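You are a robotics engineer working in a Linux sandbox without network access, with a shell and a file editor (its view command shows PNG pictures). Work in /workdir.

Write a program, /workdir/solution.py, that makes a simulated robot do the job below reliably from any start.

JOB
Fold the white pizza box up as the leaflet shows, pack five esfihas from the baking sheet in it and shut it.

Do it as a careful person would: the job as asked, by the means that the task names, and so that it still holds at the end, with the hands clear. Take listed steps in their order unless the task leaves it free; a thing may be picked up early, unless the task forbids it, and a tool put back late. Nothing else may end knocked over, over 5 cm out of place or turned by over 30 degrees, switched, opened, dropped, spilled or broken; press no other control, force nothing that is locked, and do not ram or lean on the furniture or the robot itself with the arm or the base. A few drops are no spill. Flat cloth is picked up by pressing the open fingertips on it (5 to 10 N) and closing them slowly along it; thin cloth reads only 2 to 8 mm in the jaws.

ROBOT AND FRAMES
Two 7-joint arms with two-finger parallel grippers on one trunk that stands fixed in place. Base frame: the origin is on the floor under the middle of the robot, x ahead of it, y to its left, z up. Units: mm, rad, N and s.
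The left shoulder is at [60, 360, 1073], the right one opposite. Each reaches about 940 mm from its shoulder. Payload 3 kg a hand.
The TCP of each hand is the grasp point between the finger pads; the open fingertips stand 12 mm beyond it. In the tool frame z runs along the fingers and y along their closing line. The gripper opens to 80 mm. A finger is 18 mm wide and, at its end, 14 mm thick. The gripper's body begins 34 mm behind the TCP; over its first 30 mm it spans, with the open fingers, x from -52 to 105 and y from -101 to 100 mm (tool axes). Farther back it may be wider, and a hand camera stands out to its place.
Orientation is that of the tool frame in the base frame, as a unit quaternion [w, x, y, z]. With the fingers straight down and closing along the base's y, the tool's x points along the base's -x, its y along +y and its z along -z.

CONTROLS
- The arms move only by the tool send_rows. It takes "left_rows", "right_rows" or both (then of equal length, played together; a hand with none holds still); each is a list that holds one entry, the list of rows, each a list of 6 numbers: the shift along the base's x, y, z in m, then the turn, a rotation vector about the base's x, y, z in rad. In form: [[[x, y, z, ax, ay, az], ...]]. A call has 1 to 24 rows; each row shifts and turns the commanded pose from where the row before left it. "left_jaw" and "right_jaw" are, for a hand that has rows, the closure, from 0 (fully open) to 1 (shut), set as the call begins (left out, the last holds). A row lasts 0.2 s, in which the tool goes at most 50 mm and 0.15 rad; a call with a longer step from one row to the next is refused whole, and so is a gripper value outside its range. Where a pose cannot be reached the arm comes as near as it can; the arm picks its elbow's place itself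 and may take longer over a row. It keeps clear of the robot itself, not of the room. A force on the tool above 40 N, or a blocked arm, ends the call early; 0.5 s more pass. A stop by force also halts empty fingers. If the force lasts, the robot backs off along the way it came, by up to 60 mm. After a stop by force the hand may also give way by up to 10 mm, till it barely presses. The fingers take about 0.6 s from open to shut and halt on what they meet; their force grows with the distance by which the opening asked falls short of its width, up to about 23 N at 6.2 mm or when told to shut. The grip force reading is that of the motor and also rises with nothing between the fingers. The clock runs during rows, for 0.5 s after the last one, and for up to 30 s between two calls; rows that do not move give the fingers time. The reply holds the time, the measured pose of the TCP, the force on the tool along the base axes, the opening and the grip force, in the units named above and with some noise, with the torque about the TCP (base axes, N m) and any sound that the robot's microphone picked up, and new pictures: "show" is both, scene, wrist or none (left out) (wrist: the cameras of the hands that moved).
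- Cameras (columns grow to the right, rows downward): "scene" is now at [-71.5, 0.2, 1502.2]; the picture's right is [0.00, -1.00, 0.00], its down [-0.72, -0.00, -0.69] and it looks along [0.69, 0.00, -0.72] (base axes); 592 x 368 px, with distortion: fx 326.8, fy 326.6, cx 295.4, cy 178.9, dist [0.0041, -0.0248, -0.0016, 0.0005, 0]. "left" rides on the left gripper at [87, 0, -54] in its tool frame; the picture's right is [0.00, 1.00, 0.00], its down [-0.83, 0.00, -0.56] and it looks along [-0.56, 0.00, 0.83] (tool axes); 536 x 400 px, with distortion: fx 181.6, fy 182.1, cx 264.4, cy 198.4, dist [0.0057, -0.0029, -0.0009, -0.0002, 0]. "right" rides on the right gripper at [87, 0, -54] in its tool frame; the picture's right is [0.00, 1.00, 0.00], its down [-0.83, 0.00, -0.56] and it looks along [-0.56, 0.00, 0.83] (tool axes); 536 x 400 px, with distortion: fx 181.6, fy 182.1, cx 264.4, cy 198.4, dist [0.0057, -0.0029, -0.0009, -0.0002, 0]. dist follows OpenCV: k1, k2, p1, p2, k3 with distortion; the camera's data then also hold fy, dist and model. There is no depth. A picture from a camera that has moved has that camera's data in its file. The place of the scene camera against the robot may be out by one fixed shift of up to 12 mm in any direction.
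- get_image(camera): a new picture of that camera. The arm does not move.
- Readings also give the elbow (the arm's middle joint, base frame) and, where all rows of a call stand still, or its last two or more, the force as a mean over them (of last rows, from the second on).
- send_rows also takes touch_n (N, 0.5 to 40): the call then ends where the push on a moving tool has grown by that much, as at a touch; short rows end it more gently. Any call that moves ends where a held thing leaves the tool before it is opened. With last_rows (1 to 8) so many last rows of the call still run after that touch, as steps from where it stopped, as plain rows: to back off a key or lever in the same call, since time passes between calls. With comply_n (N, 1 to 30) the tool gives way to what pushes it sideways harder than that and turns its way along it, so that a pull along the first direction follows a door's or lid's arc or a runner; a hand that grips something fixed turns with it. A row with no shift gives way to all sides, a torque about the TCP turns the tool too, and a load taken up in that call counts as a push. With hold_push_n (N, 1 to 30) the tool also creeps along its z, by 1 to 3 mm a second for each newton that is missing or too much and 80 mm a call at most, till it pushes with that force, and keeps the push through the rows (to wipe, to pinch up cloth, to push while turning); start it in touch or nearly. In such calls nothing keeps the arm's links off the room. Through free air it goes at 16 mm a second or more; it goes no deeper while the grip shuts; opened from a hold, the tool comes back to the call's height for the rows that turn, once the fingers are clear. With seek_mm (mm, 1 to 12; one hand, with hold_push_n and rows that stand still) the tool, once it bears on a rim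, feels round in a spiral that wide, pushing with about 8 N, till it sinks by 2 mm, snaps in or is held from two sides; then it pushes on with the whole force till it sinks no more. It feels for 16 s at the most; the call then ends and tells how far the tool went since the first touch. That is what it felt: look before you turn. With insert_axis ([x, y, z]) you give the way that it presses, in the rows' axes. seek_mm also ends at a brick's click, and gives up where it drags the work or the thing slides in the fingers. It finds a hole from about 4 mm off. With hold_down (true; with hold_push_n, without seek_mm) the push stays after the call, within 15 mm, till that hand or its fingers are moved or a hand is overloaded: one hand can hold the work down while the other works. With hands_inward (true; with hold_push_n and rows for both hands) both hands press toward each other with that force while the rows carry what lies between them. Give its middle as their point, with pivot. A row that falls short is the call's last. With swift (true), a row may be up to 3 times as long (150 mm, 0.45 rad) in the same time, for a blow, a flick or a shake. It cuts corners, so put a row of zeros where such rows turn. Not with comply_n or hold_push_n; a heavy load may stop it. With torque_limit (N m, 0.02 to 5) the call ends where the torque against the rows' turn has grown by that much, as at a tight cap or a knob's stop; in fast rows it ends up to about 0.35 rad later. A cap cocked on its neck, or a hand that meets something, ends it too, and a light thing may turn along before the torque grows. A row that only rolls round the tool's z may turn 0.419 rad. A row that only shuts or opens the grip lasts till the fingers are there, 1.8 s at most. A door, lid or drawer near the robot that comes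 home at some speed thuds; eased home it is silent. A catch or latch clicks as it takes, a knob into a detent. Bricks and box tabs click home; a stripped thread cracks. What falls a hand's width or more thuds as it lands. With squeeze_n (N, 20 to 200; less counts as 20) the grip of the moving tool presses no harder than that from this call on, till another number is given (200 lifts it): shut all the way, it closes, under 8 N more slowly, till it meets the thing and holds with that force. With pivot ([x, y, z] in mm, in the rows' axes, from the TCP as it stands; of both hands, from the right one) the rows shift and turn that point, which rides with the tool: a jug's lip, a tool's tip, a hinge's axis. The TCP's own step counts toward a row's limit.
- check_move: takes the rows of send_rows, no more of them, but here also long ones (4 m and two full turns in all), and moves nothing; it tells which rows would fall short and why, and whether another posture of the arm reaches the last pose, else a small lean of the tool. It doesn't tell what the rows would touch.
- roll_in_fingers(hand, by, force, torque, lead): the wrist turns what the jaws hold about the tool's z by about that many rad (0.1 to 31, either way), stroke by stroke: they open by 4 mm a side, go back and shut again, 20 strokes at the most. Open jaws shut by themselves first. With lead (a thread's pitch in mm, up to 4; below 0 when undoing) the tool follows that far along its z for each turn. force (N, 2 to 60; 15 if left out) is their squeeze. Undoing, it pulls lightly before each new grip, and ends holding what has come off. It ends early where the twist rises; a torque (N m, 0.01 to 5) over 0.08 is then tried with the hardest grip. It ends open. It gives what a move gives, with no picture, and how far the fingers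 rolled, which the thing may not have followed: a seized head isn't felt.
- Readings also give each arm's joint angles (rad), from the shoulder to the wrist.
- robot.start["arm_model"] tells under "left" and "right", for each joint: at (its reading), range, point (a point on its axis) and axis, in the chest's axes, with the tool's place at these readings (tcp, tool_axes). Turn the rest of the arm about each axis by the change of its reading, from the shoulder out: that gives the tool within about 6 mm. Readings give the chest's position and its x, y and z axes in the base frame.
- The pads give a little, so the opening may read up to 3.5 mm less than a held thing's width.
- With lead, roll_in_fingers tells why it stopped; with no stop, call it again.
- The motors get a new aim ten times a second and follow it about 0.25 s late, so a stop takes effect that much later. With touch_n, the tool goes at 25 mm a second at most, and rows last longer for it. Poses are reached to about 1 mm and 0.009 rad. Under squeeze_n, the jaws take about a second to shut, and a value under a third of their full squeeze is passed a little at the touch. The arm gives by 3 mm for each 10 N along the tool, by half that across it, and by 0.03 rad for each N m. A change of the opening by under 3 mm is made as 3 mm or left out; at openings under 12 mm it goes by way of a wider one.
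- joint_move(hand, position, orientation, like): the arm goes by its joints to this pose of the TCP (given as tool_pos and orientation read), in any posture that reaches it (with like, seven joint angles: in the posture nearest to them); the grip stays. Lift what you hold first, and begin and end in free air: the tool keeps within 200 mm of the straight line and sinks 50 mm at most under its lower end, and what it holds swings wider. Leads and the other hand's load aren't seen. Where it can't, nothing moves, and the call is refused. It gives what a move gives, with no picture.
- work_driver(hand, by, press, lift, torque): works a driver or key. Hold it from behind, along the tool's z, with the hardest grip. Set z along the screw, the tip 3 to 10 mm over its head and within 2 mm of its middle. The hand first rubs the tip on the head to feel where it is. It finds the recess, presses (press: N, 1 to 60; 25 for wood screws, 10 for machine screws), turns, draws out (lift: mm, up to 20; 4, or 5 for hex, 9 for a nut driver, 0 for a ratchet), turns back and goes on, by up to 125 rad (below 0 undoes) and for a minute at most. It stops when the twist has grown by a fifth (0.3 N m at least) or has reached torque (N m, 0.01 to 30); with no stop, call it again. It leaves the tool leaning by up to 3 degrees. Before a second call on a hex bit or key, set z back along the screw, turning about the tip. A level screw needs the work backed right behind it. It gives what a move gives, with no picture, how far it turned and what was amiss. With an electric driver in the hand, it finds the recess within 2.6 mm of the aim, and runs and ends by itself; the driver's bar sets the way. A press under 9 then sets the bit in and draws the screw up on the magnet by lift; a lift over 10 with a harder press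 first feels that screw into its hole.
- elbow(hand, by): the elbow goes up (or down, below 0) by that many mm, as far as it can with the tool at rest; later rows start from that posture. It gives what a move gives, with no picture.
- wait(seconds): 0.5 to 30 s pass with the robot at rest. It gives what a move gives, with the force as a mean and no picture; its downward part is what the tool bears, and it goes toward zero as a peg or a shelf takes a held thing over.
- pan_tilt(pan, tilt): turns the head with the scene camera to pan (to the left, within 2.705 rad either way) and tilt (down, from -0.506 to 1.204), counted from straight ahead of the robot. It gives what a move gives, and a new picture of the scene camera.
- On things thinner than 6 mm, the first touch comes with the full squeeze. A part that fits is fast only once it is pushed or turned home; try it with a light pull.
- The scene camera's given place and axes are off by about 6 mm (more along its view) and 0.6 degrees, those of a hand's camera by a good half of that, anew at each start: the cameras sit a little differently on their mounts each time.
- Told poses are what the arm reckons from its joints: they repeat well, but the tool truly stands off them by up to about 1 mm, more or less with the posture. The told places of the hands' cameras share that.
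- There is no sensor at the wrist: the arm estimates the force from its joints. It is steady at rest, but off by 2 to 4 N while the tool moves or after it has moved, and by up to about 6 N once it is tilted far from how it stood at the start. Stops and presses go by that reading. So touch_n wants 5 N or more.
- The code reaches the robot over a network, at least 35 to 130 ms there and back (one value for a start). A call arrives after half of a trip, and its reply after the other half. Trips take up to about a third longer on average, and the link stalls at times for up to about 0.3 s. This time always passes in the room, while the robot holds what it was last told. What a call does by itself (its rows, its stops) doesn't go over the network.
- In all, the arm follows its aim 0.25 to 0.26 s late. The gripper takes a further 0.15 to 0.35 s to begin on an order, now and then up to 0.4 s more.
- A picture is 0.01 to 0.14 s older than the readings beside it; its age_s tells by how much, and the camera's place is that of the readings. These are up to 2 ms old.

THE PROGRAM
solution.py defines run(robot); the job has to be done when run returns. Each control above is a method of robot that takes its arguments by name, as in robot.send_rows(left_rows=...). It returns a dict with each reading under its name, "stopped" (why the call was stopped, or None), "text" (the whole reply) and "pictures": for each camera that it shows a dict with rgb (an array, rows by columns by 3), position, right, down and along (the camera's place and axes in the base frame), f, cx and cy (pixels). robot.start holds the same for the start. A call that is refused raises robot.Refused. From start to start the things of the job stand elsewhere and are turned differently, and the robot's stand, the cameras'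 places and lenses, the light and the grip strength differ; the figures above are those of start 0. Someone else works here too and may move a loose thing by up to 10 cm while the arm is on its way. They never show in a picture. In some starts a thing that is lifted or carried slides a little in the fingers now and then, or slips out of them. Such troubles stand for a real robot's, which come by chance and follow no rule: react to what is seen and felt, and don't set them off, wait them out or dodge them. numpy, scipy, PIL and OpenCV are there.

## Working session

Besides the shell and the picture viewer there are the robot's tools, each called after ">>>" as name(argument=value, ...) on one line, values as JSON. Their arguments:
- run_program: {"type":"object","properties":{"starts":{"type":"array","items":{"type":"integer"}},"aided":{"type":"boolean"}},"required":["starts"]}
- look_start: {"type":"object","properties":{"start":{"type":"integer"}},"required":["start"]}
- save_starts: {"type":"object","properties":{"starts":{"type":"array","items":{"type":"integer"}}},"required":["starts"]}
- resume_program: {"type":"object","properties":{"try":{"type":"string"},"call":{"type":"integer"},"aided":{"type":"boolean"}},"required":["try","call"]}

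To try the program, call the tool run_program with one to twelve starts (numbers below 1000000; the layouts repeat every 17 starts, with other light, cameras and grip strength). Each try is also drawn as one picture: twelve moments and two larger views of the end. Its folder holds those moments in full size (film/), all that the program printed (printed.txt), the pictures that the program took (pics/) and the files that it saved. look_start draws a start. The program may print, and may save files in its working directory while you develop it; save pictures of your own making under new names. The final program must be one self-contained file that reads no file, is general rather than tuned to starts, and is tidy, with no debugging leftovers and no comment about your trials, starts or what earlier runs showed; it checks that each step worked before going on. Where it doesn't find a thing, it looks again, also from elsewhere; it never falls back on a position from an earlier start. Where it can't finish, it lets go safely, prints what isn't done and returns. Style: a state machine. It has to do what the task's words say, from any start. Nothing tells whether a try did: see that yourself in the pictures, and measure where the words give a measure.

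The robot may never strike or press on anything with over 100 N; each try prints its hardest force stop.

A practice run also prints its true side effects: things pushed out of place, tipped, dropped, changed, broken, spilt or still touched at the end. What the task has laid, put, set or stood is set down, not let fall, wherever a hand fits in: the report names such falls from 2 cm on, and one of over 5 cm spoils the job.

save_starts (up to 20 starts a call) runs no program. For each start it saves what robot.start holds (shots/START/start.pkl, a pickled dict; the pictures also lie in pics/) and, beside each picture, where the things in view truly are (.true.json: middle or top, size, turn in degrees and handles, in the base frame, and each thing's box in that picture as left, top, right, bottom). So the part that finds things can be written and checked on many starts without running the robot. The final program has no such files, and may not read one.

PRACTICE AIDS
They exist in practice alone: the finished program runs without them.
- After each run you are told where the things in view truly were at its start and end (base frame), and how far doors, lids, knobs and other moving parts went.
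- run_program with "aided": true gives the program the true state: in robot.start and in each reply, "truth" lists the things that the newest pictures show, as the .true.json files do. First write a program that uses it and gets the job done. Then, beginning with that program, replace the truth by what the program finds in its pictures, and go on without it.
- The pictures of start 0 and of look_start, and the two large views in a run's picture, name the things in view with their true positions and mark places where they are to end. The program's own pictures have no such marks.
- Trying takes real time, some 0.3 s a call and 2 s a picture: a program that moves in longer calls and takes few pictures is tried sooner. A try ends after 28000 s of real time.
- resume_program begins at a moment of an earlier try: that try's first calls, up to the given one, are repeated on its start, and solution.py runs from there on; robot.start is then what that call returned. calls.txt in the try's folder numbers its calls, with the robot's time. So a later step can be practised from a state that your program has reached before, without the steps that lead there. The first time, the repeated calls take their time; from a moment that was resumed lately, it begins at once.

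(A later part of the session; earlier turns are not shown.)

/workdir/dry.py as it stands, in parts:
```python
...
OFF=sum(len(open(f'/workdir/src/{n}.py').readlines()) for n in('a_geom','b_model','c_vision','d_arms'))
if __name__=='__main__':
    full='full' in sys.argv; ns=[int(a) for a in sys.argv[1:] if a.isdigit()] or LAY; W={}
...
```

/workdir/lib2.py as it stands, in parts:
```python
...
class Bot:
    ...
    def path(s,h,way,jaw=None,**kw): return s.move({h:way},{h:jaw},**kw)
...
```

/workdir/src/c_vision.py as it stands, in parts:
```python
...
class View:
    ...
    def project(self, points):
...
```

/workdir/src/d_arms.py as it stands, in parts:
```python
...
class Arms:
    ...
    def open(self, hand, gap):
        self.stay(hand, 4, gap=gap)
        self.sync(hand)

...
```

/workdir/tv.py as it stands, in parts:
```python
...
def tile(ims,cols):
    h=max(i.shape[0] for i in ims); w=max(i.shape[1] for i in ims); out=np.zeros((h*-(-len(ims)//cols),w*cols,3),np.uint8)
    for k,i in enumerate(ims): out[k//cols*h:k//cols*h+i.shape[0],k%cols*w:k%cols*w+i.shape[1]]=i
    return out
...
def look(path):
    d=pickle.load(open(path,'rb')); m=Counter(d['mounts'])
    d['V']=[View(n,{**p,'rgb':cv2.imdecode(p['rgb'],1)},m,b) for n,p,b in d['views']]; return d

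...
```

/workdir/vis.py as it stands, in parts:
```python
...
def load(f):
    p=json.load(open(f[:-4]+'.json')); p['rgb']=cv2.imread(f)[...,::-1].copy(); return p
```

```bash
cd /workdir && ls runs | tail -30; for d in runs/068_start* runs/069_start* runs/067_start*; do echo == $d; grep -E "overhang" $d/log.txt | grep -v STATE | cut -c1-190 | head -12; done
```

```text
053_start13
054_start13
055_start13
056_start13
057_start13
058_start13
059_start13
060_start13
061_start13
062_start13
063_start13
064_start13
065_start13
066_start0
066_start13
067_start0
067_start13
068_start0
068_start1
068_start13
068_start3
068_start5
068_start7
069_start3
070_start1
070_start13
070_start3
070_start4
070_start7
070_start8
== runs/068_start0
  5 overhang:1014 L[-31 218 114] F[0 1 1] g0.0/17 R[-48 -63 115] F[-3  1  0] g0.0/18 |   
  8 overhang:1019 L[-31 219  26] F[0 2 0] g0.0/17 R[-49 -63  26] F[-4  3  0] g0.0/18 |   
  9 overhang:1022 R[-49 -63   7] F[-4  1  1] g0.0/18 |  stopped in row 7 (right hand): the force on the tool changed by as much as was asked; the commanded pose now l 
  10 overhang:1025 R[-49 -63   6] F[-6 -1  7] g0.0/18 |   
  11 overhang:1025 R[-49 -63   6] F[-6 -2  9] g0.0/18 |   
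  12 overhang:1030 L[-31 218   7] F[-4  0 10] g0.0/17 R[-49 -63   6] F[-5  0  8] g0.0/18 |   
  13 overhang:1032 L[-202  194    7] F[ 4  3 10] g0.0/17 R[-120  -75    6] F[2 1 8] g0.0/18 | box 557 224 742 y-5 t0  
  14 overhang:1033 L[-205  192  115] F[1 2 1] g0.0/17 R[-123  -75  115] F[-3  1 -1] g0.0/18 |   
== runs/068_start1
  5 overhang:1014 L[-29 218 115] F[ 2  0 -2] g0.0/24 R[-51 -65 114] F[ 1  1 -2] g0.0/24 |   
  8 overhang:1019 L[-27 220  27] F[ 3  1 -3] g0.0/24 R[-51 -64  27] F[ 0 -1 -3] g0.0/24 |   
  9 overhang:1022 R[-52 -64   8] F[2 0 0] g0.0/24 | BW=2 box 642 258 743 y-32 t1 stopped in row 7 (right hand): the force on the tool changed by as much as was asked; the commanded pose now 
  10 overhang:1025 R[-51 -64   8] F[ 1 -1  4] g0.0/25 |   
  11 overhang:1025 R[-51 -64   7] F[ 2 -1  6] g0.0/25 |   
  12 overhang:1025 R[-51 -64   7] F[ 2 -2  8] g0.0/24 |   
  13 overhang:1030 L[-28 220   7] F[ 2 -1  7] g0.0/24 R[-51 -64   7] F[ 2 -1  8] g0.0/24 |   
  14 overhang:1032 L[-117  163    8] F[ 1  0 -1] g0.0/0 R[ -76 -115    9] F[ 1  0 -2] g0.0/24 | BW=-0 box 589 249 742 y-22 t0 stopped in row 16 (left hand): the force on the tool passed its 
SETBACK overhang a move was stopped: stopped in row 16 (left hand): the force on the tool passed its limit at 40 N (the readings are from after the stop); the commanded pose is now the measu
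== runs/068_start13
  5 overhang:1014 L[-33 216 114] F[ 1 -1  0] g0.0/22 R[-47 -62 115] F[0 2 2] g0.0/22 |   
  8 overhang:1019 L[-34 218  26] F[ 0  0 -1] g0.0/22 R[-46 -63  27] F[0 0 0] g0.0/22 |   
  9 overhang:1022 R[-46 -62   8] F[1 2 1] g0.0/22 |  stopped in row 8 (right hand): the force on the tool changed by as much as was asked; the commanded pose now l 
  10 overhang:1025 R[-46 -62   7] F[0 0 6] g0.0/22 |   
  11 overhang:1025 R[-46 -62   7] F[-2 -1  9] g0.0/22 |   
  12 overhang:1025 R[-46 -62   7] F[-3 -2 11] g0.0/22 |   
  13 overhang:1030 L[-33 218   6] F[-4 -3 14] g0.0/22 R[-46 -62   7] F[ 2  4 10] g0.0/22 |   
  14 overhang:1032 L[-150  175    6] F[ 6  5 12] g0.0/22 R[-127 -106    7] F[ 5  0 11] g0.0/22 | box 511 230 741 y0 t0  
  15 overhang:1033 L[-153  173  115] F[ 0  0 -1] g0.0/22 R[-129 -106  115] F[0 3 0] g0.0/22 |   
  27 overhang:1014 L[-35 217 114] F[0 0 1] g0.0/20 R[-45 -62 114] F[0 1 3] g0.0/22 |   
  30 overhang:1019 L[-36 217  27] F[0 0 0] g0.0/20 R[-46 -63  27] F[0 0 1] g0.0/22 |   
  31 overhang:1022 R[-45 -63   8] F[1 1 2] g0.0/22 |  stopped in row 7 (right hand): the force on the tool changed by as much as was asked; the commanded pose now l 
== runs/068_start3
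  5 overhang:1014 L[-32 219 114] F[ 2  1 -2] g0.0/27 R[-49 -62 115] F[ 2 -1  1] g0.0/27 |   
  8 overhang:1019 L[-32 218  27] F[ 3  0 -2] g0.0/27 R[-48 -63  27] F[ 2  1 -1] g0.0/28 |   
  9 overhang:1022 R[-48 -62   8] F[ 3 -1  2] g0.0/28 |  stopped in row 7 (right hand): the force on the tool changed by as much as was asked; the commanded pose now l 
  10 overhang:1025 R[-48 -63   7] F[ 0 -2  6] g0.0/27 |   
  11 overhang:1025 R[-48 -63   7] F[ 0 -2  7] g0.0/27 |   
  12 overhang:1025 R[-48 -62   7] F[ 2 -2  9] g0.0/28 |   
  13 overhang:1030 L[-31 218   7] F[-4 -2 10] g0.0/27 R[-48 -62   7] F[1 0 8] g0.0/27 |   
  14 overhang:1032 L[-188  156    7] F[8 4 7] g0.0/27 R[-137 -121    7] F[ 5  2 10] g0.0/28 | box 537 291 741 y-5 t0  
  15 overhang:1032 L[-232  136    6] F[ 5  4 10] g0.0/27 R[-163 -137    7] F[6 0 6] g0.0/28 | box 506 288 741 y-2 t0  
  16 overhang:1033 L[-235  134  114] F[-1  0 -2] g0.0/27 R[-165 -139  114] F[ 3  2 -2] g0.0/27 | box 504 288 742 y-2 t0  
== runs/068_start5
  5 overhang:1014 L[-33 218 115] F[ 0  0 -1] g0.0/27 R[-48 -63 115] F[ 0  0 -1] g0.0/25 |   
  8 overhang:1019 L[-33 218  26] F[ 0  1 -3] g0.0/26 R[-47 -63  26] F[1 1 1] g0.0/25 |   
  9 overhang:1022 R[-47 -62   7] F[ 1 -1  2] g0.0/25 |  stopped in row 8 (right hand): the force on the tool changed by as much as was asked; the commanded pose now l 
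  10 overhang:1025 R[-47 -62   7] F[-1 -2  7] g0.0/25 |   
  11 overhang:1025 R[-47 -62   7] F[-2 -3  9] g0.0/25 |   
  12 overhang:1025 R[-46 -62   7] F[-2 -4 11] g0.0/25 |   
  13 overhang:1030 L[-32 218   7] F[-7  0 12] g0.0/26 R[-46 -62   6] F[ 0 -2 10] g0.0/25 |   
  14 overhang:1032 L[-209  197    7] F[ 7  4 10] g0.0/27 R[-162  -81    6] F[ 4 -1 13] g0.0/25 | box 560 263 742 y-1 t0  
  15 overhang:1033 L[-213  195  115] F[-1  1 -1] g0.0/26 R[-167  -81  115] F[-1 -3  0] g0.0/25 | box 558 263 742 y-1 t0  
  27 overhang:1014 L[-35 217 114] F[ 1  1 -2] g0.0/28 R[-46 -62 114] F[ 0 -1  1] g0.0/25 |   
  30 overhang:1019 L[-34 218  27] F[3 1 0] g0.0/29 R[-44 -63  27] F[1 0 0] g0.0/26 |   
  31 overhang:1022 R[-45 -63   8] F[ 0 -2  2] g0.0/25 |  stopped in row 7 (right hand): the force on the tool changed by as much as was asked; the commanded pose now l 
== runs/068_start7
  5 overhang:1014 L[-42 219 115] F[0 3 2] g0.0/31 R[-38 -64 114] F[-1  0 -1] g0.0/32 |   
  8 overhang:1019 L[-41 218  26] F[-3  1 -1] g0.0/31 R[-39 -64  27] F[-2  1 -2] g0.0/33 |   
  9 overhang:1022 R[-39 -64   7] F[-1  0  0] g0.0/33 |  stopped in row 8 (right hand): the force on the tool changed by as much as was asked; the commanded pose now l 
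  10 overhang:1025 R[-39 -64   7] F[-4  0  5] g0.0/32 |   
  11 overhang:1025 R[-39 -64   7] F[-3 -1  7] g0.0/33 |   
  12 overhang:1025 R[-39 -64   7] F[-4 -1  8] g0.0/32 |   
  13 overhang:1030 L[-41 219   6] F[-5  2 16] g0.0/31 R[-39 -64   7] F[-3 -1  8] g0.0/33 |   
  14 overhang:1032 L[ -7 222   6] F[-5  3 12] g0.0/32 R[-157  -19    7] F[ 4 -5  8] g0.0/33 | box 589 262 742 y10 t0  
  15 overhang:1033 L[ -8 219 115] F[0 1 1] g0.0/31 R[-162  -16  114] F[-1  0 -2] g0.0/33 |   
  28 overhang:1014 L[-37 217 115] F[-2  2  1] g0.0/32 R[-44 -63 115] F[-2  0  0] g0.0/33 |   
  31 overhang:1019 L[-38 218  26] F[0 1 1] g0.0/32 R[-43 -64  26] F[ 0  0 -1] g0.0/33 |   
  32 overhang:1022 R[-42 -63   8] F[-1  0  0] g0.0/33 |  stopped in row 8 (right hand): the force on the tool changed by as much as was asked; the commanded pose now l 
== runs/069_start3
== runs/067_start0
  5 overhang:989 L[-31 218 114] F[0 1 1] g0.0/17 R[-48 -63 115] F[-3 -1  0] g0.0/18 |   
  8 overhang:994 L[-31 218  26] F[0 1 1] g0.0/17 R[-48 -63  26] F[-3  1  0] g0.0/18 |   
  9 overhang:997 R[-49 -63   7] F[-4  2  0] g0.0/18 |  stopped in row 8 (right hand): the force on the tool changed by as much as was asked; the commanded pose now l 
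  10 overhang:1000 R[-49 -63   6] F[-3  2  6] g0.0/18 |   
  11 overhang:1000 R[-49 -63   6] F[-4  1  8] g0.0/17 |   
  12 overhang:1000 R[-49 -63   6] F[-4  0 10] g0.0/18 |   
  13 overhang:1005 L[-31 217   6] F[-6 -1 14] g0.0/17 R[-49 -63   6] F[-3  3 10] g0.0/18 |   
  14 overhang:1007 L[-201  195    6] F[ 5  4 12] g0.0/17 R[-120  -75    6] F[ 2  0 12] g0.0/18 | box 555 225 741 y-4 t0  
  15 overhang:1008 L[-204  192  114] F[0 2 0] g0.0/17 R[-123  -76  113] F[-3  2 -1] g0.0/18 |   
== runs/067_start13
  5 overhang:989 L[-34 219 115] F[ 0 -2 -1] g0.0/22 R[-47 -63 115] F[2 2 1] g0.0/22 |   
  8 overhang:994 L[-34 218  26] F[0 0 1] g0.0/22 R[-46 -63  26] F[1 2 0] g0.0/22 |   
  9 overhang:997 R[-46 -62   8] F[0 0 4] g0.0/22 |  stopped in row 7 (right hand): the force on the tool changed by as much as was asked; the commanded pose now l 
  10 overhang:1000 R[-46 -62   7] F[1 0 8] g0.0/22 |   
  11 overhang:1000 R[-46 -62   7] F[ 0 -1 10] g0.0/22 |   
  12 overhang:1005 L[-33 218   7] F[-3 -2  9] g0.0/22 R[-46 -62   7] F[ 0 -1 10] g0.0/22 |   
  13 overhang:1007 L[-152  174    7] F[4 1 7] g0.0/22 R[-129 -106    7] F[3 2 8] g0.0/22 | box 513 229 741 y-1 t0  
  14 overhang:1008 L[-154  173  114] F[ 0  0 -1] g0.0/22 R[-131 -107  113] F[1 0 0] g0.0/21 |   
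  26 overhang:989 L[-35 217 115] F[0 0 1] g0.0/20 R[-46 -62 115] F[0 0 2] g0.0/22 |   
  29 overhang:994 L[-36 218  26] F[1 0 0] g0.0/20 R[-44 -63  26] F[1 1 1] g0.0/22 |   
  30 overhang:997 R[-44 -63   7] F[0 0 4] g0.0/22 |  stopped in row 8 (right hand): the force on the tool changed by as much as was asked; the commanded pose now l 
  31 overhang:1000 R[-44 -63   7] F[-1  0  8] g0.0/22 |   grep: runs/069_start3/log.txt: No such file or directory
```

```bash
cd /workdir && for s in 4 7 8 13; do echo == $s; grep -E "overhang:11(23|30)|SETBACK" runs/070_start$s/log.txt | cut -c1-200 | head -32; done
```

```text
== 4
  10 overhang:1123 L[-28 219   7] F[-4 -2  7] g0.0/13 R[-52 -66   7] F[1 0 5] g0.0/16 |   
  11 overhang:1123 L[-29 219   6] F[-4 -4 11] g0.0/13 R[-52 -65   7] F[ 1 -2  9] g0.0/16 |   
  12 overhang:1123 L[-29 219   6] F[-5 -5 14] g0.0/12 R[-52 -65   7] F[ 1 -2 10] g0.0/16 |   
  13 overhang:1123 L[-29 219   6] F[-5 -5 15] g0.0/13 R[-52 -65   6] F[ 1 -4 12] g0.0/15 |   
  14 overhang:1130 L[-124   99    6] F[ 2  2 15] g0.0/13 R[ -35 -166    7] F[-4  7 12] g0.0/16 | box 516 271 742 y-16 t0  
  15 overhang:1130 L[-170   21    6] F[ 2  3 15] g0.0/13 R[ -25 -217    6] F[-4  6 14] g0.0/16 | box 482 231 741 y-5 t0  
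  34 overhang:1123 L[-34 216   7] F[-2 -2  7] g0.0/16 R[-46 -62   8] F[-1 -2  7] g0.0/16 |   
  35 overhang:1123 L[-34 217   7] F[-3 -2  9] g0.0/16 R[-46 -62   7] F[-1 -4 11] g0.0/16 |   
  36 overhang:1123 L[-34 217   7] F[-3 -3 10] g0.0/15 R[-46 -62   7] F[-2 -5 13] g0.0/16 |   
  37 overhang:1130 L[-33 203   7] F[-1  4  8] g0.0/16 R[-10 -75   7] F[-6  1 13] g0.0/16 | box 498 222 741 y-1 t0  
SETBACK near_side the right hand does not hold the card JL [-0.2 -0.1  0.   2.5  0.2  0.8 -1.9] JR [ 1.3  0.9 -0.1  1.7 -1.5  0.9  0.9]
SETBACK far_side the left hand does not hold the card JL [-0.2  0.8  0.2  1.6  0.4  1.5 -1. ] JR [ 0.4  0.6  0.5  2.1 -2.9  0.6  1.1]
SETBACK far_side the right hand does not hold the card JL [-0.3 -0.1 -0.   2.2  0.2  1.3 -0.4] JR [ 1.1  0.8 -0.3  1.8  0.3  0.6 -1.7]
SETBACK far_side the right hand does not hold the card JL [-0.2 -0.1  0.1  2.2  0.2  1.2 -0.2] JR [ 1.1  0.8 -0.2  1.7  0.3  0.6 -1.6]
== 7
  10 overhang:1123 L[-42 219   7] F[-3  3  9] g0.0/32 R[-39 -64   7] F[-2 -1  4] g0.0/32 |   
  11 overhang:1123 L[-42 219   7] F[-2  2  7] g0.0/32 R[-39 -64   7] F[-5 -1  8] g0.0/33 |   
  12 overhang:1123 L[-42 219   7] F[-2  2  7] g0.0/32 R[-39 -63   7] F[-5 -2 10] g0.0/32 |   
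  13 overhang:1123 L[-42 219   7] F[-3  2  8] g0.0/32 R[-39 -63   7] F[-3 -2 11] g0.0/32 |   
  14 overhang:1130 L[-28 226  10] F[-2  0  1] g5.2/0 R[-82 -51   9] F[-1  1 -1] g0.0/33 | box 611 279 742 y22 t0 stopped in row 9 (left hand): the force on the tool passed its limit at 40 N (the readi
SETBACK overhang stopped in row 9 (left hand): the force on the tool passed its limit at 40 N (the readings are from after the stop); the commanded pose is now the measured one JL [-0.2  0.5 -0.1  2.4
  25 overhang:1123 L[-40 218   7] F[-4  0  7] g0.0/33 R[-40 -64   7] F[-2  1  4] g0.0/33 |   
  26 overhang:1123 L[-40 218   7] F[-5  1  9] g0.0/32 R[-40 -64   7] F[-3  0  7] g0.0/32 |   
  27 overhang:1123 L[-40 218   7] F[-4  1  9] g0.0/33 R[-40 -64   6] F[-3  0 10] g0.0/32 |   
  28 overhang:1123 L[-40 218   7] F[-4  1  9] g0.0/32 R[-40 -63   6] F[-4 -1 12] g0.0/33 |   
  29 overhang:1130 L[-25 198   7] F[0 7 6] g0.0/33 R[-144  -58    6] F[ 6 -2 12] g0.0/32 | box 573 258 741 y6 t0  
  47 overhang:1123 L[-36 218   8] F[-4  3  6] g0.0/33 R[-44 -63   8] F[0 0 3] g0.0/33 |   
  48 overhang:1123 L[-36 218   7] F[-5  3  8] g0.0/33 R[-44 -63   7] F[-1 -1  7] g0.0/33 |   
  49 overhang:1123 L[-36 218   7] F[-5  3  7] g0.0/32 R[-44 -63   7] F[-2 -1 10] g0.0/33 |   
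  50 overhang:1123 L[-36 218   7] F[-5  3  7] g0.0/33 R[-44 -63   6] F[-3 -2 12] g0.0/32 |   
  51 overhang:1130 L[-34 222   7] F[-4  3  7] g0.0/32 R[-79 -57   7] F[ 7 -3  9] g0.0/32 | box 557 258 742 y2 t0  
SETBACK near_ears the right hand fell short of its aim JL [-0.1  0.6  0.1  2.2 -0.2  0.4 -0.7] JR [ 1.2  0.7 -0.5  1.4 -2.9 -0.6  1.9]
SETBACK near_ears the right hand fell short of its aim JL [-0.1  0.6  0.1  2.2 -0.2  0.4 -0.7] JR [ 1.3  0.7 -0.5  1.4 -2.9 -0.6  2. ]
SETBACK near_ears the right hand fell short of its aim JL [-0.1  0.6  0.1  2.2 -0.2  0.4 -0.7] JR [ 1.3  0.6 -0.5  1.5 -2.9 -0.6  2. ]
== 8
  10 overhang:1123 L[-34 217   8] F[-4 -2  4] g0.0/26 R[-46 -62   7] F[ 0 -1  4] g0.0/25 |   
  11 overhang:1123 L[-34 217   7] F[-6 -2  9] g0.0/26 R[-46 -62   7] F[-1 -2  7] g0.0/25 |   
  12 overhang:1123 L[-34 217   7] F[-6 -2 10] g0.0/27 R[-46 -62   7] F[-2 -3  8] g0.0/26 |   
  13 overhang:1123 L[-33 217   7] F[-7 -2 12] g0.0/27 R[-46 -62   7] F[-2 -2  8] g0.0/26 |   
  14 overhang:1123 L[-33 217   7] F[-6 -2 11] g0.0/27 R[-46 -62   7] F[-3 -3 10] g0.0/26 |   
  15 overhang:1130 L[-154  221    8] F[ 1 -1  1] g0.0/26 R[-148  -60   10] F[1 0 2] g2.3/0 | box 618 221 741 y-1 t0 stopped in row 20 (right hand): the force on the tool passed its limit at 40 N (the 
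SETBACK overhang stopped in row 20 (right hand): the force on the tool passed its limit at 40 N (the readings are from after the stop); the commanded pose is now the measured one JL [-0.3  0.6  0.1  2
  27 overhang:1123 L[-35 217   8] F[ 0 -1  4] g0.0/28 R[-45 -62   7] F[-2 -1  5] g0.0/28 |   
  28 overhang:1123 L[-35 217   7] F[-4 -2 10] g0.0/28 R[-45 -62   7] F[-3 -3  9] g0.0/28 |   
  29 overhang:1123 L[-35 217   7] F[-4 -2 11] g0.0/28 R[-45 -62   7] F[-4 -3 10] g0.0/28 |   
  30 overhang:1130 L[-38 218   8] F[ 0 -7  8] g0.0/0 R[-48 -63   8] F[1 1 1] g0.0/27 | box 615 223 742 y-1 t0 stopped in row 3 (left hand): the force on the tool passed its limit at 40 N (the readings
SETBACK overhang stopped in row 3 (left hand): the force on the tool passed its limit at 40 N (the readings are from after the stop); the commanded pose is now the measured one JL [-0.3  0.6  0.1  2.2
  41 overhang:1123 L[-35 217   8] F[ 0 -1  5] g0.0/26 R[-45 -62   8] F[-1 -1  5] g0.0/26 |   
  42 overhang:1123 L[-35 217   7] F[-2 -2  9] g0.0/27 R[-45 -62   7] F[-2 -2  8] g0.0/26 |   
  43 overhang:1123 L[-35 217   7] F[-2 -2 11] g0.0/26 R[-45 -63   7] F[-3 -3 10] g0.0/27 |   
  44 overhang:1130 L[-114  217    7] F[0 0 3] g0.0/26 R[-117  -66    8] F[0 0 0] g0.0/26 | box 555 229 742 y1 t0 stopped in row 12 (left hand): the force on the tool passed its limit at 40 N (the read
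SETBACK overhang stopped in row 12 (left hand): the force on the tool passed its limit at 40 N (the readings are from after the stop); the commanded pose is now the measured one JL [-0.4  0.5  0.2  2.
  56 overhang:1123 L[-35 217   7] F[-2 -1  9] g0.0/28 R[-45 -63   8] F[-2 -1  5] g0.0/28 |   
  57 overhang:1123 L[-35 217   7] F[-3 -1 11] g0.0/28 R[-44 -63   7] F[-2 -2  9] g0.0/28 |   
  58 overhang:1123 L[-35 217   7] F[-3 -1 11] g0.0/28 R[-44 -63   7] F[-3 -3 11] g0.0/28 |   
  59 overhang:1123 L[-35 217   7] F[-3 -1 11] g0.0/29 R[-44 -63   7] F[-2 -3 13] g0.0/28 |   
  60 overhang:1130 L[-41 212   7] F[ 0  3 11] g0.0/28 R[-57 -70   7] F[7 2 9] g0.0/28 | box 549 225 742 y0 t0  
SETBACK pack stopped in row 5 (right hand): the held thing left the tool; the commanded pose is now the measured one JL [-0.2  0.   0.1  2.1  0.2  1.1 -1.3] JR [ 0.5  0.7  0.   1.9 -0.1  0.5 -0.7]
== 13
  10 overhang:1123 L[-34 217   7] F[-1 -1  6] g0.0/22 R[-47 -62   7] F[0 3 6] g0.0/22 |   
  11 overhang:1123 L[-34 217   7] F[-3 -2 11] g0.0/22 R[-47 -62   7] F[-2  1  9] g0.0/22 |   
  12 overhang:1123 L[-34 217   6] F[-3 -3 13] g0.0/22 R[-47 -62   7] F[-2  0 11] g0.0/22 |   
  13 overhang:1123 L[-34 217   6] F[-3 -3 13] g0.0/22 R[-47 -62   6] F[-2  0 12] g0.0/22 |   
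  14 overhang:1130 L[-37 214   9] F[ 0 -4  7] g9.0/0 R[-50 -64   7] F[-2  0  8] g0.0/22 | box 586 248 742 y-6 t0 stopped in row 3 (left hand): the force on the tool passed its limit at 40 N (the readi
SETBACK overhang stopped in row 3 (left hand): the force on the tool passed its limit at 40 N (the readings are from after the stop); the commanded pose is now the measured one JL [-0.3  0.6  0.   2.2
  26 overhang:1123 L[-34 217   7] F[-1 -1  8] g0.0/22 R[-46 -62   7] F[-1  0  6] g0.0/22 |   
  27 overhang:1123 L[-34 217   7] F[-1 -2 11] g0.0/22 R[-46 -63   7] F[-2 -2  9] g0.0/22 |   
  28 overhang:1123 L[-34 217   7] F[-2 -2 13] g0.0/22 R[-46 -63   7] F[-3 -2 10] g0.0/22 |   
  29 overhang:1123 L[-34 217   7] F[-2 -2 13] g0.0/21 R[-46 -63   7] F[-3 -2 12] g0.0/22 |   
  30 overhang:1130 L[-55 207   9] F[2 0 2] g3.1/0 R[-62 -73   8] F[0 1 2] g0.0/22 | box 573 254 742 y-5 t0 stopped in row 6 (left hand): the force on the tool passed its limit at 40 N (the readings ar
SETBACK overhang stopped in row 6 (left hand): the force on the tool passed its limit at 40 N (the readings are from after the stop); the commanded pose is now the measured one JL [-0.3  0.5  0.   2.2
  42 overhang:1123 L[-34 217   7] F[-2 -2  5] g0.0/22 R[-46 -63   7] F[0 1 8] g0.0/19 |   
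  43 overhang:1123 L[-34 217   6] F[-3 -2 11] g0.0/22 R[-46 -63   7] F[-2  0 10] g0.0/20 |   
  44 overhang:1123 L[-34 217   6] F[-4 -2 12] g0.0/22 R[-46 -63   7] F[-2 -1 12] g0.0/20 |   
  45 overhang:1130 L[-131  157    7] F[ 6  3 11] g0.0/22 R[-113 -124    7] F[4 2 9] g0.0/20 | box 507 230 742 y-1 t0  
  63 overhang:1123 L[-35 217   7] F[-1 -1  6] g0.0/22 R[-44 -63   7] F[1 0 6] g0.0/22 |   
  64 overhang:1123 L[-35 217   7] F[-2 -2 12] g0.0/22 R[-45 -63   7] F[ 0 -1 10] g0.0/22 |   
  65 overhang:1123 L[-35 217   6] F[-2 -2 14] g0.0/22 R[-45 -63   6] F[-1 -2 14] g0.0/22 |   
  66 overhang:1130 L[-45 205   6] F[ 5  5 10] g0.0/22 R[-53 -77   7] F[ 2  5 12] g0.0/22 | box 499 220 741 y0 t0  
SETBACK far_side stopped in row 6 (right hand): the force on the tool passed its limit at 40 N (the readings are from after the stop); the commanded pose is now the measured one JL [-0.1  0.6  0.1  1.
SETBACK far_side stopped in row 6 (right hand): the force on the tool passed its limit at 40 N (the readings are from after the stop); the commanded pose is now the measured one JL [-0.1  0.6  0.1  1.
```

```bash
cd /workdir && ls runs/068_start3 runs/070_start3 | head -60; grep -n "def overhang" -A42 runs/068_start3/solution.py 2>/dev/null | cut -c1-150
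```

```text
runs/068_start3:
calls.txt
film
film.png
log.txt
look_007.pkl
look_019.pkl
look_023.pkl
look_026.pkl
look_027.pkl
look_030.pkl
look_036.pkl
look_044.pkl
look_054.pkl
pics
printed.txt
solution.py
state_000.pkl
state_004.pkl
state_016.pkl
state_027.pkl
state_033.pkl
state_044.pkl
state_054.pkl

runs/070_start3:
calls.txt
film
film.png
log.txt
look_007.pkl
look_021.pkl
look_024.pkl
look_035.pkl
look_038.pkl
look_051.pkl
look_054.pkl
look_064.pkl
look_068.pkl
look_071.pkl
look_072.pkl
look_075.pkl
look_082.pkl
pics
printed.txt
solution.py
state_000.pkl
state_004.pkl
state_017.pkl
state_021.pkl
state_032.pkl
state_035.pkl
state_048.pkl
state_051.pkl
state_061.pkl
state_072.pkl
state_079.pkl
998:    def overhang(self):
999-        """Drags the blank till its near side juts out over the table's edge."""
1000-        box = self.frame
1001-        goal = self.free_place(self.from_edge(90), 0, BLANK, 220, box)
1002-        off = goal.local(box.origin)
1003-        if (self.calibrated and -14 < off[0] < 7 and -12 < off[1] < 30
1004-                and abs(wrapped(box.yaw - goal.yaw)) < 8):
1005-            return 'near_side'
1006-        spots = {RIGHT: (-45, -75, 0), LEFT: (-35, 230, 0)}
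1007-        if np.linalg.norm((box.world(spots[RIGHT]) - SHOULDER[RIGHT])[:2]) > 830:
1008-            spots, goal = {LEFT: (-35, 70, 0)}, Frame(box.towards(goal, 0.6).origin, box.axes)
1009-
1010-        def fingertip(hand, frame, z):
1011-            place = Frame(frame.world(spots[hand]), np.eye(3))
1012-            return place.tip(z * Z, hand_down(180, lean_y=20 * SIGN[hand]), (0, FINGER * SIGN[hand], 12))
1013-
1014-        self.arms.travel({hand: fingertip(hand, box, 110) for hand in spots}, self.table + 130,
1015-                         dict.fromkeys(spots, 0))
1016-        if self.look() > 25:
1017-            return 'overhang'
1018-        box, first = self.frame, next(iter(spots))
1019-        self.arms.move({hand: [fingertip(hand, box, 22)] for hand in spots})
1020-        self.arms.sync(*spots)
1021-        unloaded = self.arms.force(first)[2]
1022-        if self.arms.go(first, fingertip(first, box, -15), step=4, touch_n=6):
1023-            raise Setback('the table was not felt')
1024-        for _ in range(3):
1025-            self.arms.shift(first, -Z * np.clip((12 + unloaded - self.arms.force(first)[2]) / 3, -2, 4))
1026-            if self.arms.force(first)[2] - unloaded > 9:
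1027-                break
1028-        depth = self.arms.aim[first].world((0, FINGER * SIGN[first], 12))[2] - self.table
1029-        felt = self.arms.pose(first).world((0, FINGER * SIGN[first], 12))[2] - CARD + 0.5
1030-        self.arms.move({hand: [fingertip(hand, box, depth)] for hand in spots}, step=6)
1031-        way = [box.towards(goal, share) for share in np.linspace(0.25, 1.08, 4)]
1032-        self.arms.move({hand: [fingertip(hand, frame, depth) for frame in way] for hand in spots}, step=8)
1033-        self.arms.move({hand: [fingertip(hand, way[-1], z) for z in (20, 110)] for hand in spots})
1034-        self.table = felt
1035-        self.expect(Frame.level(*goal.origin[:2], felt, goal.yaw))
1036-        return 'calibrate'
1037-
1038-    def calibrate(self):
1039-        """Looks at the flat blank from several sides, to learn how the cameras sit on their mounts."""
1040-        views = []
```

```bash
cd /workdir && cat runs/070_start13/printed.txt | cut -c1-300; head -c 1500 runs/070_start13/calls.txt; grep -n "def overhang" -A40 src_ctx6/e_job.py | cut -c1-150
```

```text
overhang: stopped in row 3 (left hand): the force on the tool passed its limit at 40 N (the readings are from after the stop); the commanded pose is now the measured one
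overhang: stopped in row 6 (left hand): the force on the tool passed its limit at 40 N (the readings are from after the stop); the commanded pose is now the measured one
far_side: stopped in row 6 (right hand): the force on the tool passed its limit at 40 N (the readings are from after the stop); the commanded pose is now the measured one
SETBACK far_side 105 stopped in row 6 (right hand): the force on the tool passed its limit at 40 N (the readings are from
1 1.4 s send_rows
2 1.5 s get_image
3 1.6 s get_image
4 1.8 s get_image
5 24.6 s send_rows
6 24.6 s get_image
7 24.8 s get_image
8 29.8 s send_rows
9 32.0 s send_rows
10 33.3 s send_rows
11 34.4 s send_rows
12 35.2 s send_rows
13 35.9 s send_rows
14 37.1 s send_rows
15 39.5 s send_rows
16 40.5 s send_rows
17 42.2 s send_rows
18 44.4 s send_rows
19 44.4 s get_image
20 44.5 s get_image
21 55.1 s send_rows
22 55.2 s get_image
23 55.3 s get_image
24 60.6 s send_rows
25 62.5 s send_rows
26 63.9 s send_rows
27 64.6 s send_rows
28 65.4 s send_rows
29 66.1 s send_rows
30 67.8 s send_rows
31 70.2 s send_rows
32 71.3 s send_rows
33 72.4 s send_rows
34 75.1 s send_rows
35 75.2 s get_image
36 75.3 s get_image
37 84.8 s send_rows
38 84.8 s get_image
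39 85.0 s get_image
40 90.4 s send_rows
41 92.4 s send_rows
42 93.8 s send_rows
43 94.5 s send_rows
44 95.3 s send_rows
45 99.8 s send_rows
46 101.7 s send_rows
47 104.2 s send_rows
48 104.3 s get_image
49 104.4 s get_image
50 113.4 s send_rows
51 114.3 s send_rows
52 114.4 s get_image
53 114.5 s get_image
54 121.8 s send_rows
55 121.8 s get_image
56 122.0 s get_image
57 126.7 s get_image
58 144.7 s send_rows
59 144.7 s get_image
60 144.9 s get_image
61 151.0 s send_rows
62 153.0 s send_rows
63 154.3 s send_rows
64 155.1 s send_rows
65 155.8 s send_rows
66 157.2 s send_rows
67 159.1 s send_rows
68 163.2 s send_rows
69 163.3 s get_image
70 163.4 s get_image
71 169.2 s send_rows
72 169.3 s get_image
73 169.4 s get_image
74 175.2 s send_rows
75 1257:    def overhang(self):
258-        """Drags the blank till its near side juts out over the table's edge."""
259-        box = self.frame
260-        goal = self.free_place(self.from_edge(90), 0, BLANK, 220, box)
261-        off = goal.local(box.origin)
262-        if (self.calibrated and -14 < off[0] < 7 and -12 < off[1] < 30
263-                and abs(wrapped(box.yaw - goal.yaw)) < 8):
264-            return 'near_side'
265-        spots = {RIGHT: (-45, -75, 0), LEFT: (-35, 230, 0)}
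266-        if np.linalg.norm((box.world(spots[RIGHT]) - SHOULDER[RIGHT])[:2]) > 830:
267-            spots, goal = {LEFT: (-35, 70, 0)}, Frame(box.towards(goal, 0.6).origin, box.axes)
268-
269-        def fingertip(hand, frame, z):
270-            place = Frame(frame.world(spots[hand]), np.eye(3))
271-            return place.tip(z * Z, hand_down(180, lean_y=20 * SIGN[hand]), (0, FINGER * SIGN[hand], 12))
272-
273-        self.arms.travel({hand: fingertip(hand, box, 110) for hand in spots}, self.table + 130,
274-                         dict.fromkeys(spots, 0))
275-        if self.look() > 25:
276-            return 'overhang'
277-        box, first = self.frame, next(iter(spots))
278-        self.arms.move({hand: [fingertip(hand, box, 22)] for hand in spots})
279-        self.arms.sync(*spots)
280-        unloaded = self.arms.force(first)[2]
281-        if self.arms.go(first, fingertip(first, box, -15), step=4, touch_n=6):
282-            raise Setback('the table was not felt')
283-        for _ in range(3):
284-            self.arms.shift(first, -Z * np.clip((12 + unloaded - self.arms.force(first)[2]) / 3, -2, 4))
285-            if self.arms.force(first)[2] - unloaded > 9:
286-                break
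287-        depth = self.arms.aim[first].world((0, FINGER * SIGN[first], 12))[2] - self.table
288-        felt = self.arms.pose(first).world((0, FINGER * SIGN[first], 12))[2] - CARD + 0.5
289-        self.arms.move({hand: [fingertip(hand, box, depth)] for hand in spots}, step=6)
290-        way = [box.towards(goal, share) for share in np.linspace(0.25, 1.08, 4)]
291-        self.arms.move({hand: [fingertip(hand, frame, depth) for frame in way] for hand in spots}, step=8)
292-        self.arms.move({hand: [fingertip(hand, way[-1], z) for z in (20, 110)] for hand in spots})
293-        self.table = felt
294-        self.expect(Frame.level(*goal.origin[:2], felt, goal.yaw))
295-        return 'calibrate'
296-
297-    def calibrate(self):
```

```bash
cd /workdir && ls runs/070_start1/film runs/070_start3/film runs/070_start8/film | head -60; cat mont.py; python3 - <<'E'
import json,glob
for s in range(17):
    fs=glob.glob(f'shots/{s}/pics/*scene*.true.json')
    if not fs: continue
    T=json.load(open(fs[0]))
    T=T if isinstance(T,list) else T.get('things',T)
    o=[]
    for t in T:
        if t['name'] in('white pizza box',) or 'towel' in t['name'] or 'leaflet' in t['name']:
            o.append('%s c=%s sz=%s yaw=%s tilt=%s'%(t['name'][:12],t.get('centre'),t.get('size'),t.get('yaw'),t.get('tilt')))
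    print(s,*o)
E
```

```text
runs/070_start1/film:
00_0s.png
01_28s.png
02_34s.png
03_46s.png
04_60s.png
05_65s.png
06_75s.png
07_84s.png
08_96s.png
09_112s.png
10_118s.png
11_124s.png

runs/070_start3/film:
00_0s.png
01_27s.png
02_38s.png
03_59s.png
04_70s.png
05_86s.png
06_99s.png
07_114s.png
08_129s.png
09_155s.png
10_181s.png
11_198s.png

runs/070_start8/film:
00_0s.png
01_34s.png
02_63s.png
03_96s.png
04_127s.png
05_156s.png
06_207s.png
07_258s.png
08_328s.png
09_410s.png
10_512s.png
11_600s.png
import sys,cv2,numpy as np
# usage: mont.py out cols scale files...
out,cols,sc=sys.argv[1],int(sys.argv[2]),float(sys.argv[3])
ims=[]
for f in sys.argv[4:]:
    im=cv2.imread(f)
    im=cv2.resize(im,None,fx=sc,fy=sc,interpolation=cv2.INTER_CUBIC if sc>1 else cv2.INTER_AREA)
    cv2.putText(im,f.split('/')[-1][:-4],(4,14),cv2.FONT_HERSHEY_SIMPLEX,0.5,(0,255,255),1)
    ims.append(im)
H=max(i.shape[0] for i in ims);W=max(i.shape[1] for i in ims)
ims=[cv2.copyMakeBorder(i,0,H-i.shape[0],0,W-i.shape[1],cv2.BORDER_CONSTANT) for i in ims]
while len(ims)%cols: ims.append(np.zeros_like(ims[0]))
cv2.imwrite(out,np.vstack([np.hstack(ims[i:i+cols]) for i in range(0,len(ims),cols)]))
0 white pizza  c=[637.0, 195.0, 741.0] sz=[193.0, 203.0, 3.0] yaw=-17.0 tilt=0
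1 white pizza  c=[642.0, 258.0, 745.0] sz=[193.0, 203.0, 3.0] yaw=-32.0 tilt=2
2 white pizza  c=[666.0, 277.0, 741.0] sz=[193.0, 203.0, 3.0] yaw=-21.0 tilt=0
3 white pizza  c=[639.0, 300.0, 742.0] sz=[193.0, 203.0, 3.0] yaw=-15.0 tilt=0
4 white pizza  c=[574.0, 327.0, 742.0] sz=[193.0, 203.0, 3.0] yaw=-32.0 tilt=0
5 white pizza  c=[672.0, 242.0, 741.0] sz=[193.0, 203.0, 3.0] yaw=-11.0 tilt=0
6 white pizza  c=[612.0, 224.0, 741.0] sz=[193.0, 203.0, 3.0] yaw=-18.0 tilt=0
7 white pizza  c=[628.0, 279.0, 741.0] sz=[193.0, 203.0, 3.0] yaw=29.0 tilt=0
8 white pizza  c=[708.0, 203.0, 742.0] sz=[193.0, 203.0, 3.0] yaw=-5.0 tilt=0
9 white pizza  c=[606.0, 286.0, 741.0] sz=[193.0, 203.0, 3.0] yaw=-12.0 tilt=0
10 white pizza  c=[656.0, 206.0, 741.0] sz=[193.0, 203.0, 3.0] yaw=-1.0 tilt=0
11 white pizza  c=[641.0, 198.0, 741.0] sz=[193.0, 203.0, 3.0] yaw=-13.0 tilt=0
12 white pizza  c=[641.0, 264.0, 741.0] sz=[193.0, 203.0, 3.0] yaw=2.0 tilt=0
13 white pizza  c=[590.0, 247.0, 741.0] sz=[193.0, 203.0, 3.0] yaw=-6.0 tilt=0
14 white pizza  c=[628.0, 175.0, 741.0] sz=[193.0, 203.0, 3.0] yaw=-18.0 tilt=0
15 white pizza  c=[657.0, 292.0, 741.0] sz=[193.0, 203.0, 3.0] yaw=8.0 tilt=0 leaflet c=[869.0, -94.0, 873.0] sz=[420.0, 193.0, 265.0] yaw=-94.0 tilt=0
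16 white pizza  c=[643.0, 248.0, 741.0] sz=[193.0, 203.0, 3.0] yaw=-27.0 tilt=0
```

```bash
cd /workdir && python3 mont.py tmp/m.png 3 0.75 runs/070_start1/film/00_0s.png runs/070_start1/film/03_46s.png runs/070_start1/film/11_124s.png runs/070_start3/film/00_0s.png runs/070_start3/film/03_59s.png runs/070_start3/film/09_155s.png runs/070_start8/film/00_0s.png runs/070_start8/film/02_63s.png runs/070_start8/film/05_156s.png; python3 -c "
import cv2;print(cv2.imread('tmp/m.png').shape)"
```

```text
(900, 1440, 3)
```

View /workdir/tmp/m.png

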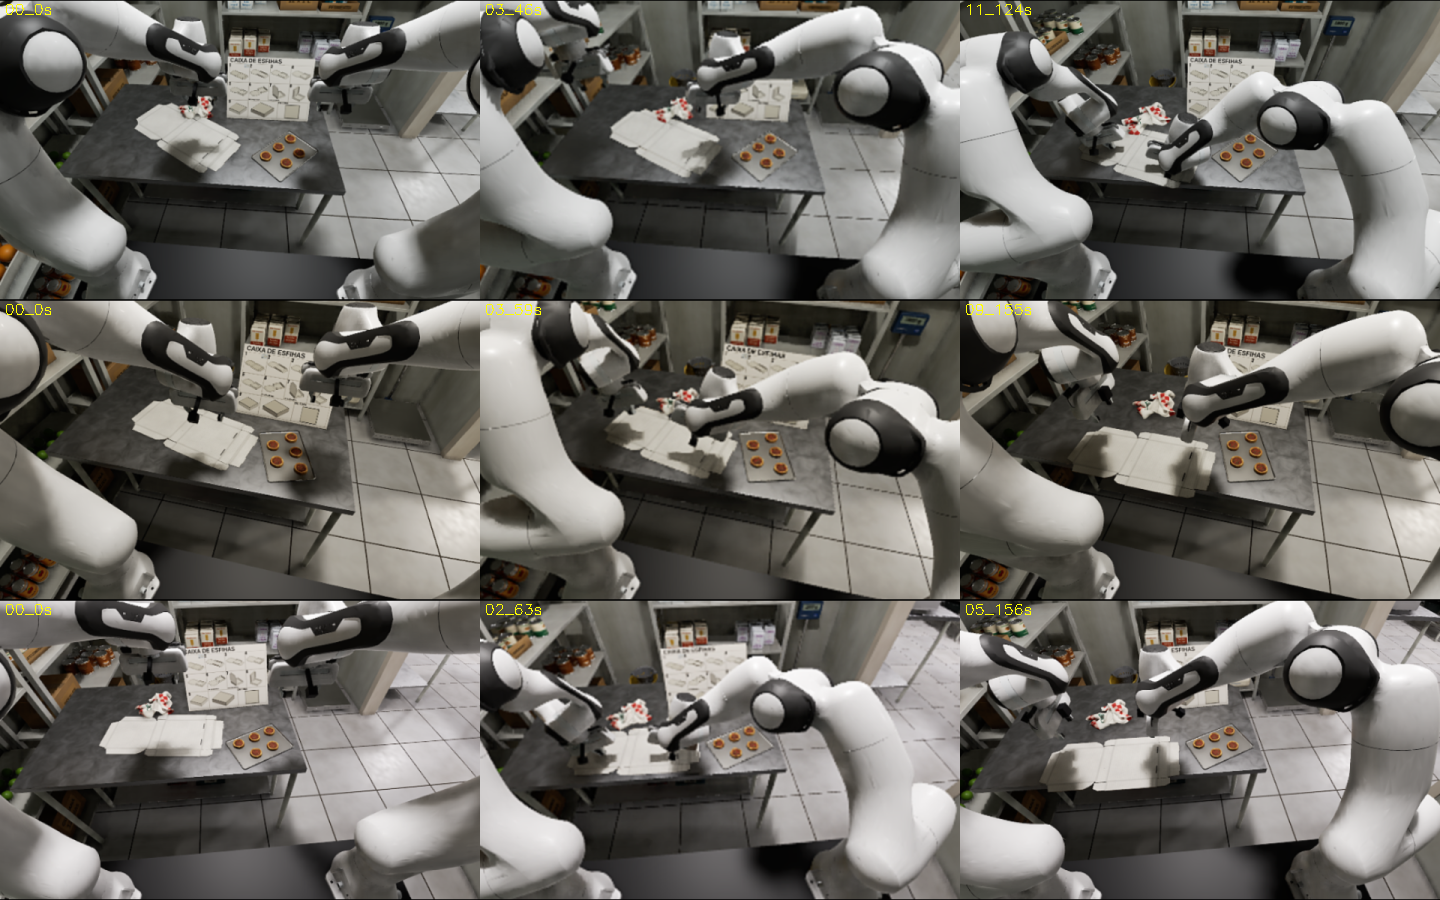

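```bash
cd /workdir && ls runs/070_start1/pics | head -30; ls runs/070_start3/pics | head -12; ls runs/070_start8/pics | head -12; cat tv.py | head -50
```

```text
000_left.json
000_left.png
000_right.json
000_right.png
000_scene.json
000_scene.png
002_scene.json
002_scene.png
003_left.json
003_left.png
004_right.json
004_right.png
007_left.json
007_left.png
008_right.json
008_right.png
022_left.json
022_left.png
023_right.json
023_right.png
026_left.json
026_left.png
027_right.json
027_right.png
040_left.json
040_left.png
041_right.json
041_right.png
042_scene.json
042_scene.png
000_left.json
000_left.png
000_right.json
000_right.png
000_scene.json
000_scene.png
002_scene.json
002_scene.png
003_left.json
003_left.png
004_right.json
004_right.png
000_left.json
000_left.png
000_right.json
000_right.png
000_scene.json
000_scene.png
002_scene.json
002_scene.png
003_left.json
003_left.png
004_right.json
004_right.png
# offline helpers
import pickle,json,time,sys
exec(''.join(open(f'/workdir/src/{n}.py').read() for n in('a_geom','b_model','c_vision')))
np.set_printoptions(precision=1,suppress=True,linewidth=200)
def hand_frame(r,h):
    q=r[h+'_orientation']; return Frame(r[h+'_tool_pos'],Rotation.from_quat([*q[1:],q[0]]).as_matrix())
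def blockers(r,cam):
    balls=[]
    for h in (LEFT,RIGHT):
        f=hand_frame(r,h); g=r[h+'_finger_gap']/2; wrist=f.world((0,0,-215)); el=vec(*r[h+'_elbow'])
        rods=[(f.world((0,s*(g+7),3)),f.world((0,s*(g+14),-34)),15) for s in(1,-1)]+[(f.world((0,-80,-66)),f.world((0,80,-66)),46)]
        if cam!=h: rods+=[(f.world((0,0,-100)),wrist,60),(f.world((40,0,-70)),f.world((90,0,-60)),28),(wrist,el,85),(el,vec(60,360 if h==LEFT else -360,1073),85)]
        for a,b,rad in rods: balls+=[(p,rad) for p in np.linspace(a,b,int(np.linalg.norm(b-a)/rad*1.5)+2)]
    return balls
def flat(x,y,yaw,z=740.): return dict(x=x,y=y,z=z,yaw=yaw,pitch=0.,roll=0.,**{n:0. for n in CREASES})
def overlay(v,state,k=2):
    im=cv2.resize(v.rgb[...,::-1],None,fx=k,fy=k,interpolation=cv2.INTER_CUBIC).copy()
    for _,e,P,Tn in sightings(state,[v]):
        z=v.zoom(P); px,n=v.project_edges(P,Tn); o,s=v.nearest_edges(px,n,z,e)
        for p,oo,ss,u in zip(px,o,s,e.unsure|e.brown): cv2.circle(im,tuple(np.rint((p+.5)*k-.5).astype(int).tolist()),1,((255,200,0) if u else (0,200,0)) if ss>.25 and abs(oo)<1.3*z else (0,0,255),-1)
    return im
def tile(ims,cols):
    h=max(i.shape[0] for i in ims); w=max(i.shape[1] for i in ims); out=np.zeros((h*-(-len(ims)//cols),w*cols,3),np.uint8)
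    for k,i in enumerate(ims): out[k//cols*h:k//cols*h+i.shape[0],k%cols*w:k%cols*w+i.shape[1]]=i
    return out
def start(n):
    s=pickle.load(open(f'/workdir/shots/{n}/start.pkl','rb')); m=Counter()
    T=[t for c in('scene','left','right') for t in json.load(open(f'/workdir/shots/{n}/pics/000_{c}.true.json'))['things']]
    return s,[View(c,s['pictures'][c],m,blockers(s,c)) for c in('scene','left','right')],T
import glob
def look(path):
    d=pickle.load(open(path,'rb')); m=Counter(d['mounts'])
    d['V']=[View(n,{**p,'rgb':cv2.imdecode(p['rgb'],1)},m,b) for n,p,b in d['views']]; return d

def truth_state(d):
    b=dict(d['box']); t=d['T']['box']; b.update(x=t['centre'][0],y=t['centre'][1],yaw=t['yaw'])
    b.update({n:d['T'][n]['now'] for n in CREASES if n in d['T']}); return b
```

```bash
cd /workdir && cat > tmp/top.py <<'E'
import sys; sys.path.insert(0,'/workdir')
from tv import *
def top(v,x0,x1,y0,y1,z=742,k=1.2):
    xs=np.arange(x1,x0,-1/k); ys=np.arange(y1,y0,-1/k)
    P=np.stack([*np.meshgrid(xs,ys,indexing='ij'),np.full((len(xs),len(ys)),z)],-1)
    px=v.project(P.reshape(-1,3)); px=px[0] if isinstance(px,tuple) else px
    px=px.reshape(len(xs),len(ys),2).astype(np.float32)
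    return cv2.remap(v.rgb[...,::-1].copy(),px[...,0],px[...,1],cv2.INTER_CUBIC)
if __name__=='__main__':
    ims=[]
    for s in (1,3,8,4):
        fs=sorted(glob.glob(f'runs/070_start{s}/look_*.pkl'))
        sel=[fs[0],fs[1],fs[min(len(fs)-1,{1:6,3:7,8:7,4:3}[s])]]
        for f in sel:
            d=look(f); v=[v for v in d['V'] if v.name=='left'][0]
            im=top(v,600,950,170,560); cv2.putText(im,f[5:],(4,14),0,.45,(0,255,255)); ims.append(im)
    cv2.imwrite('tmp/m.png',tile(ims,3))
E
python3 tmp/top.py
```

```text
(no output)
```

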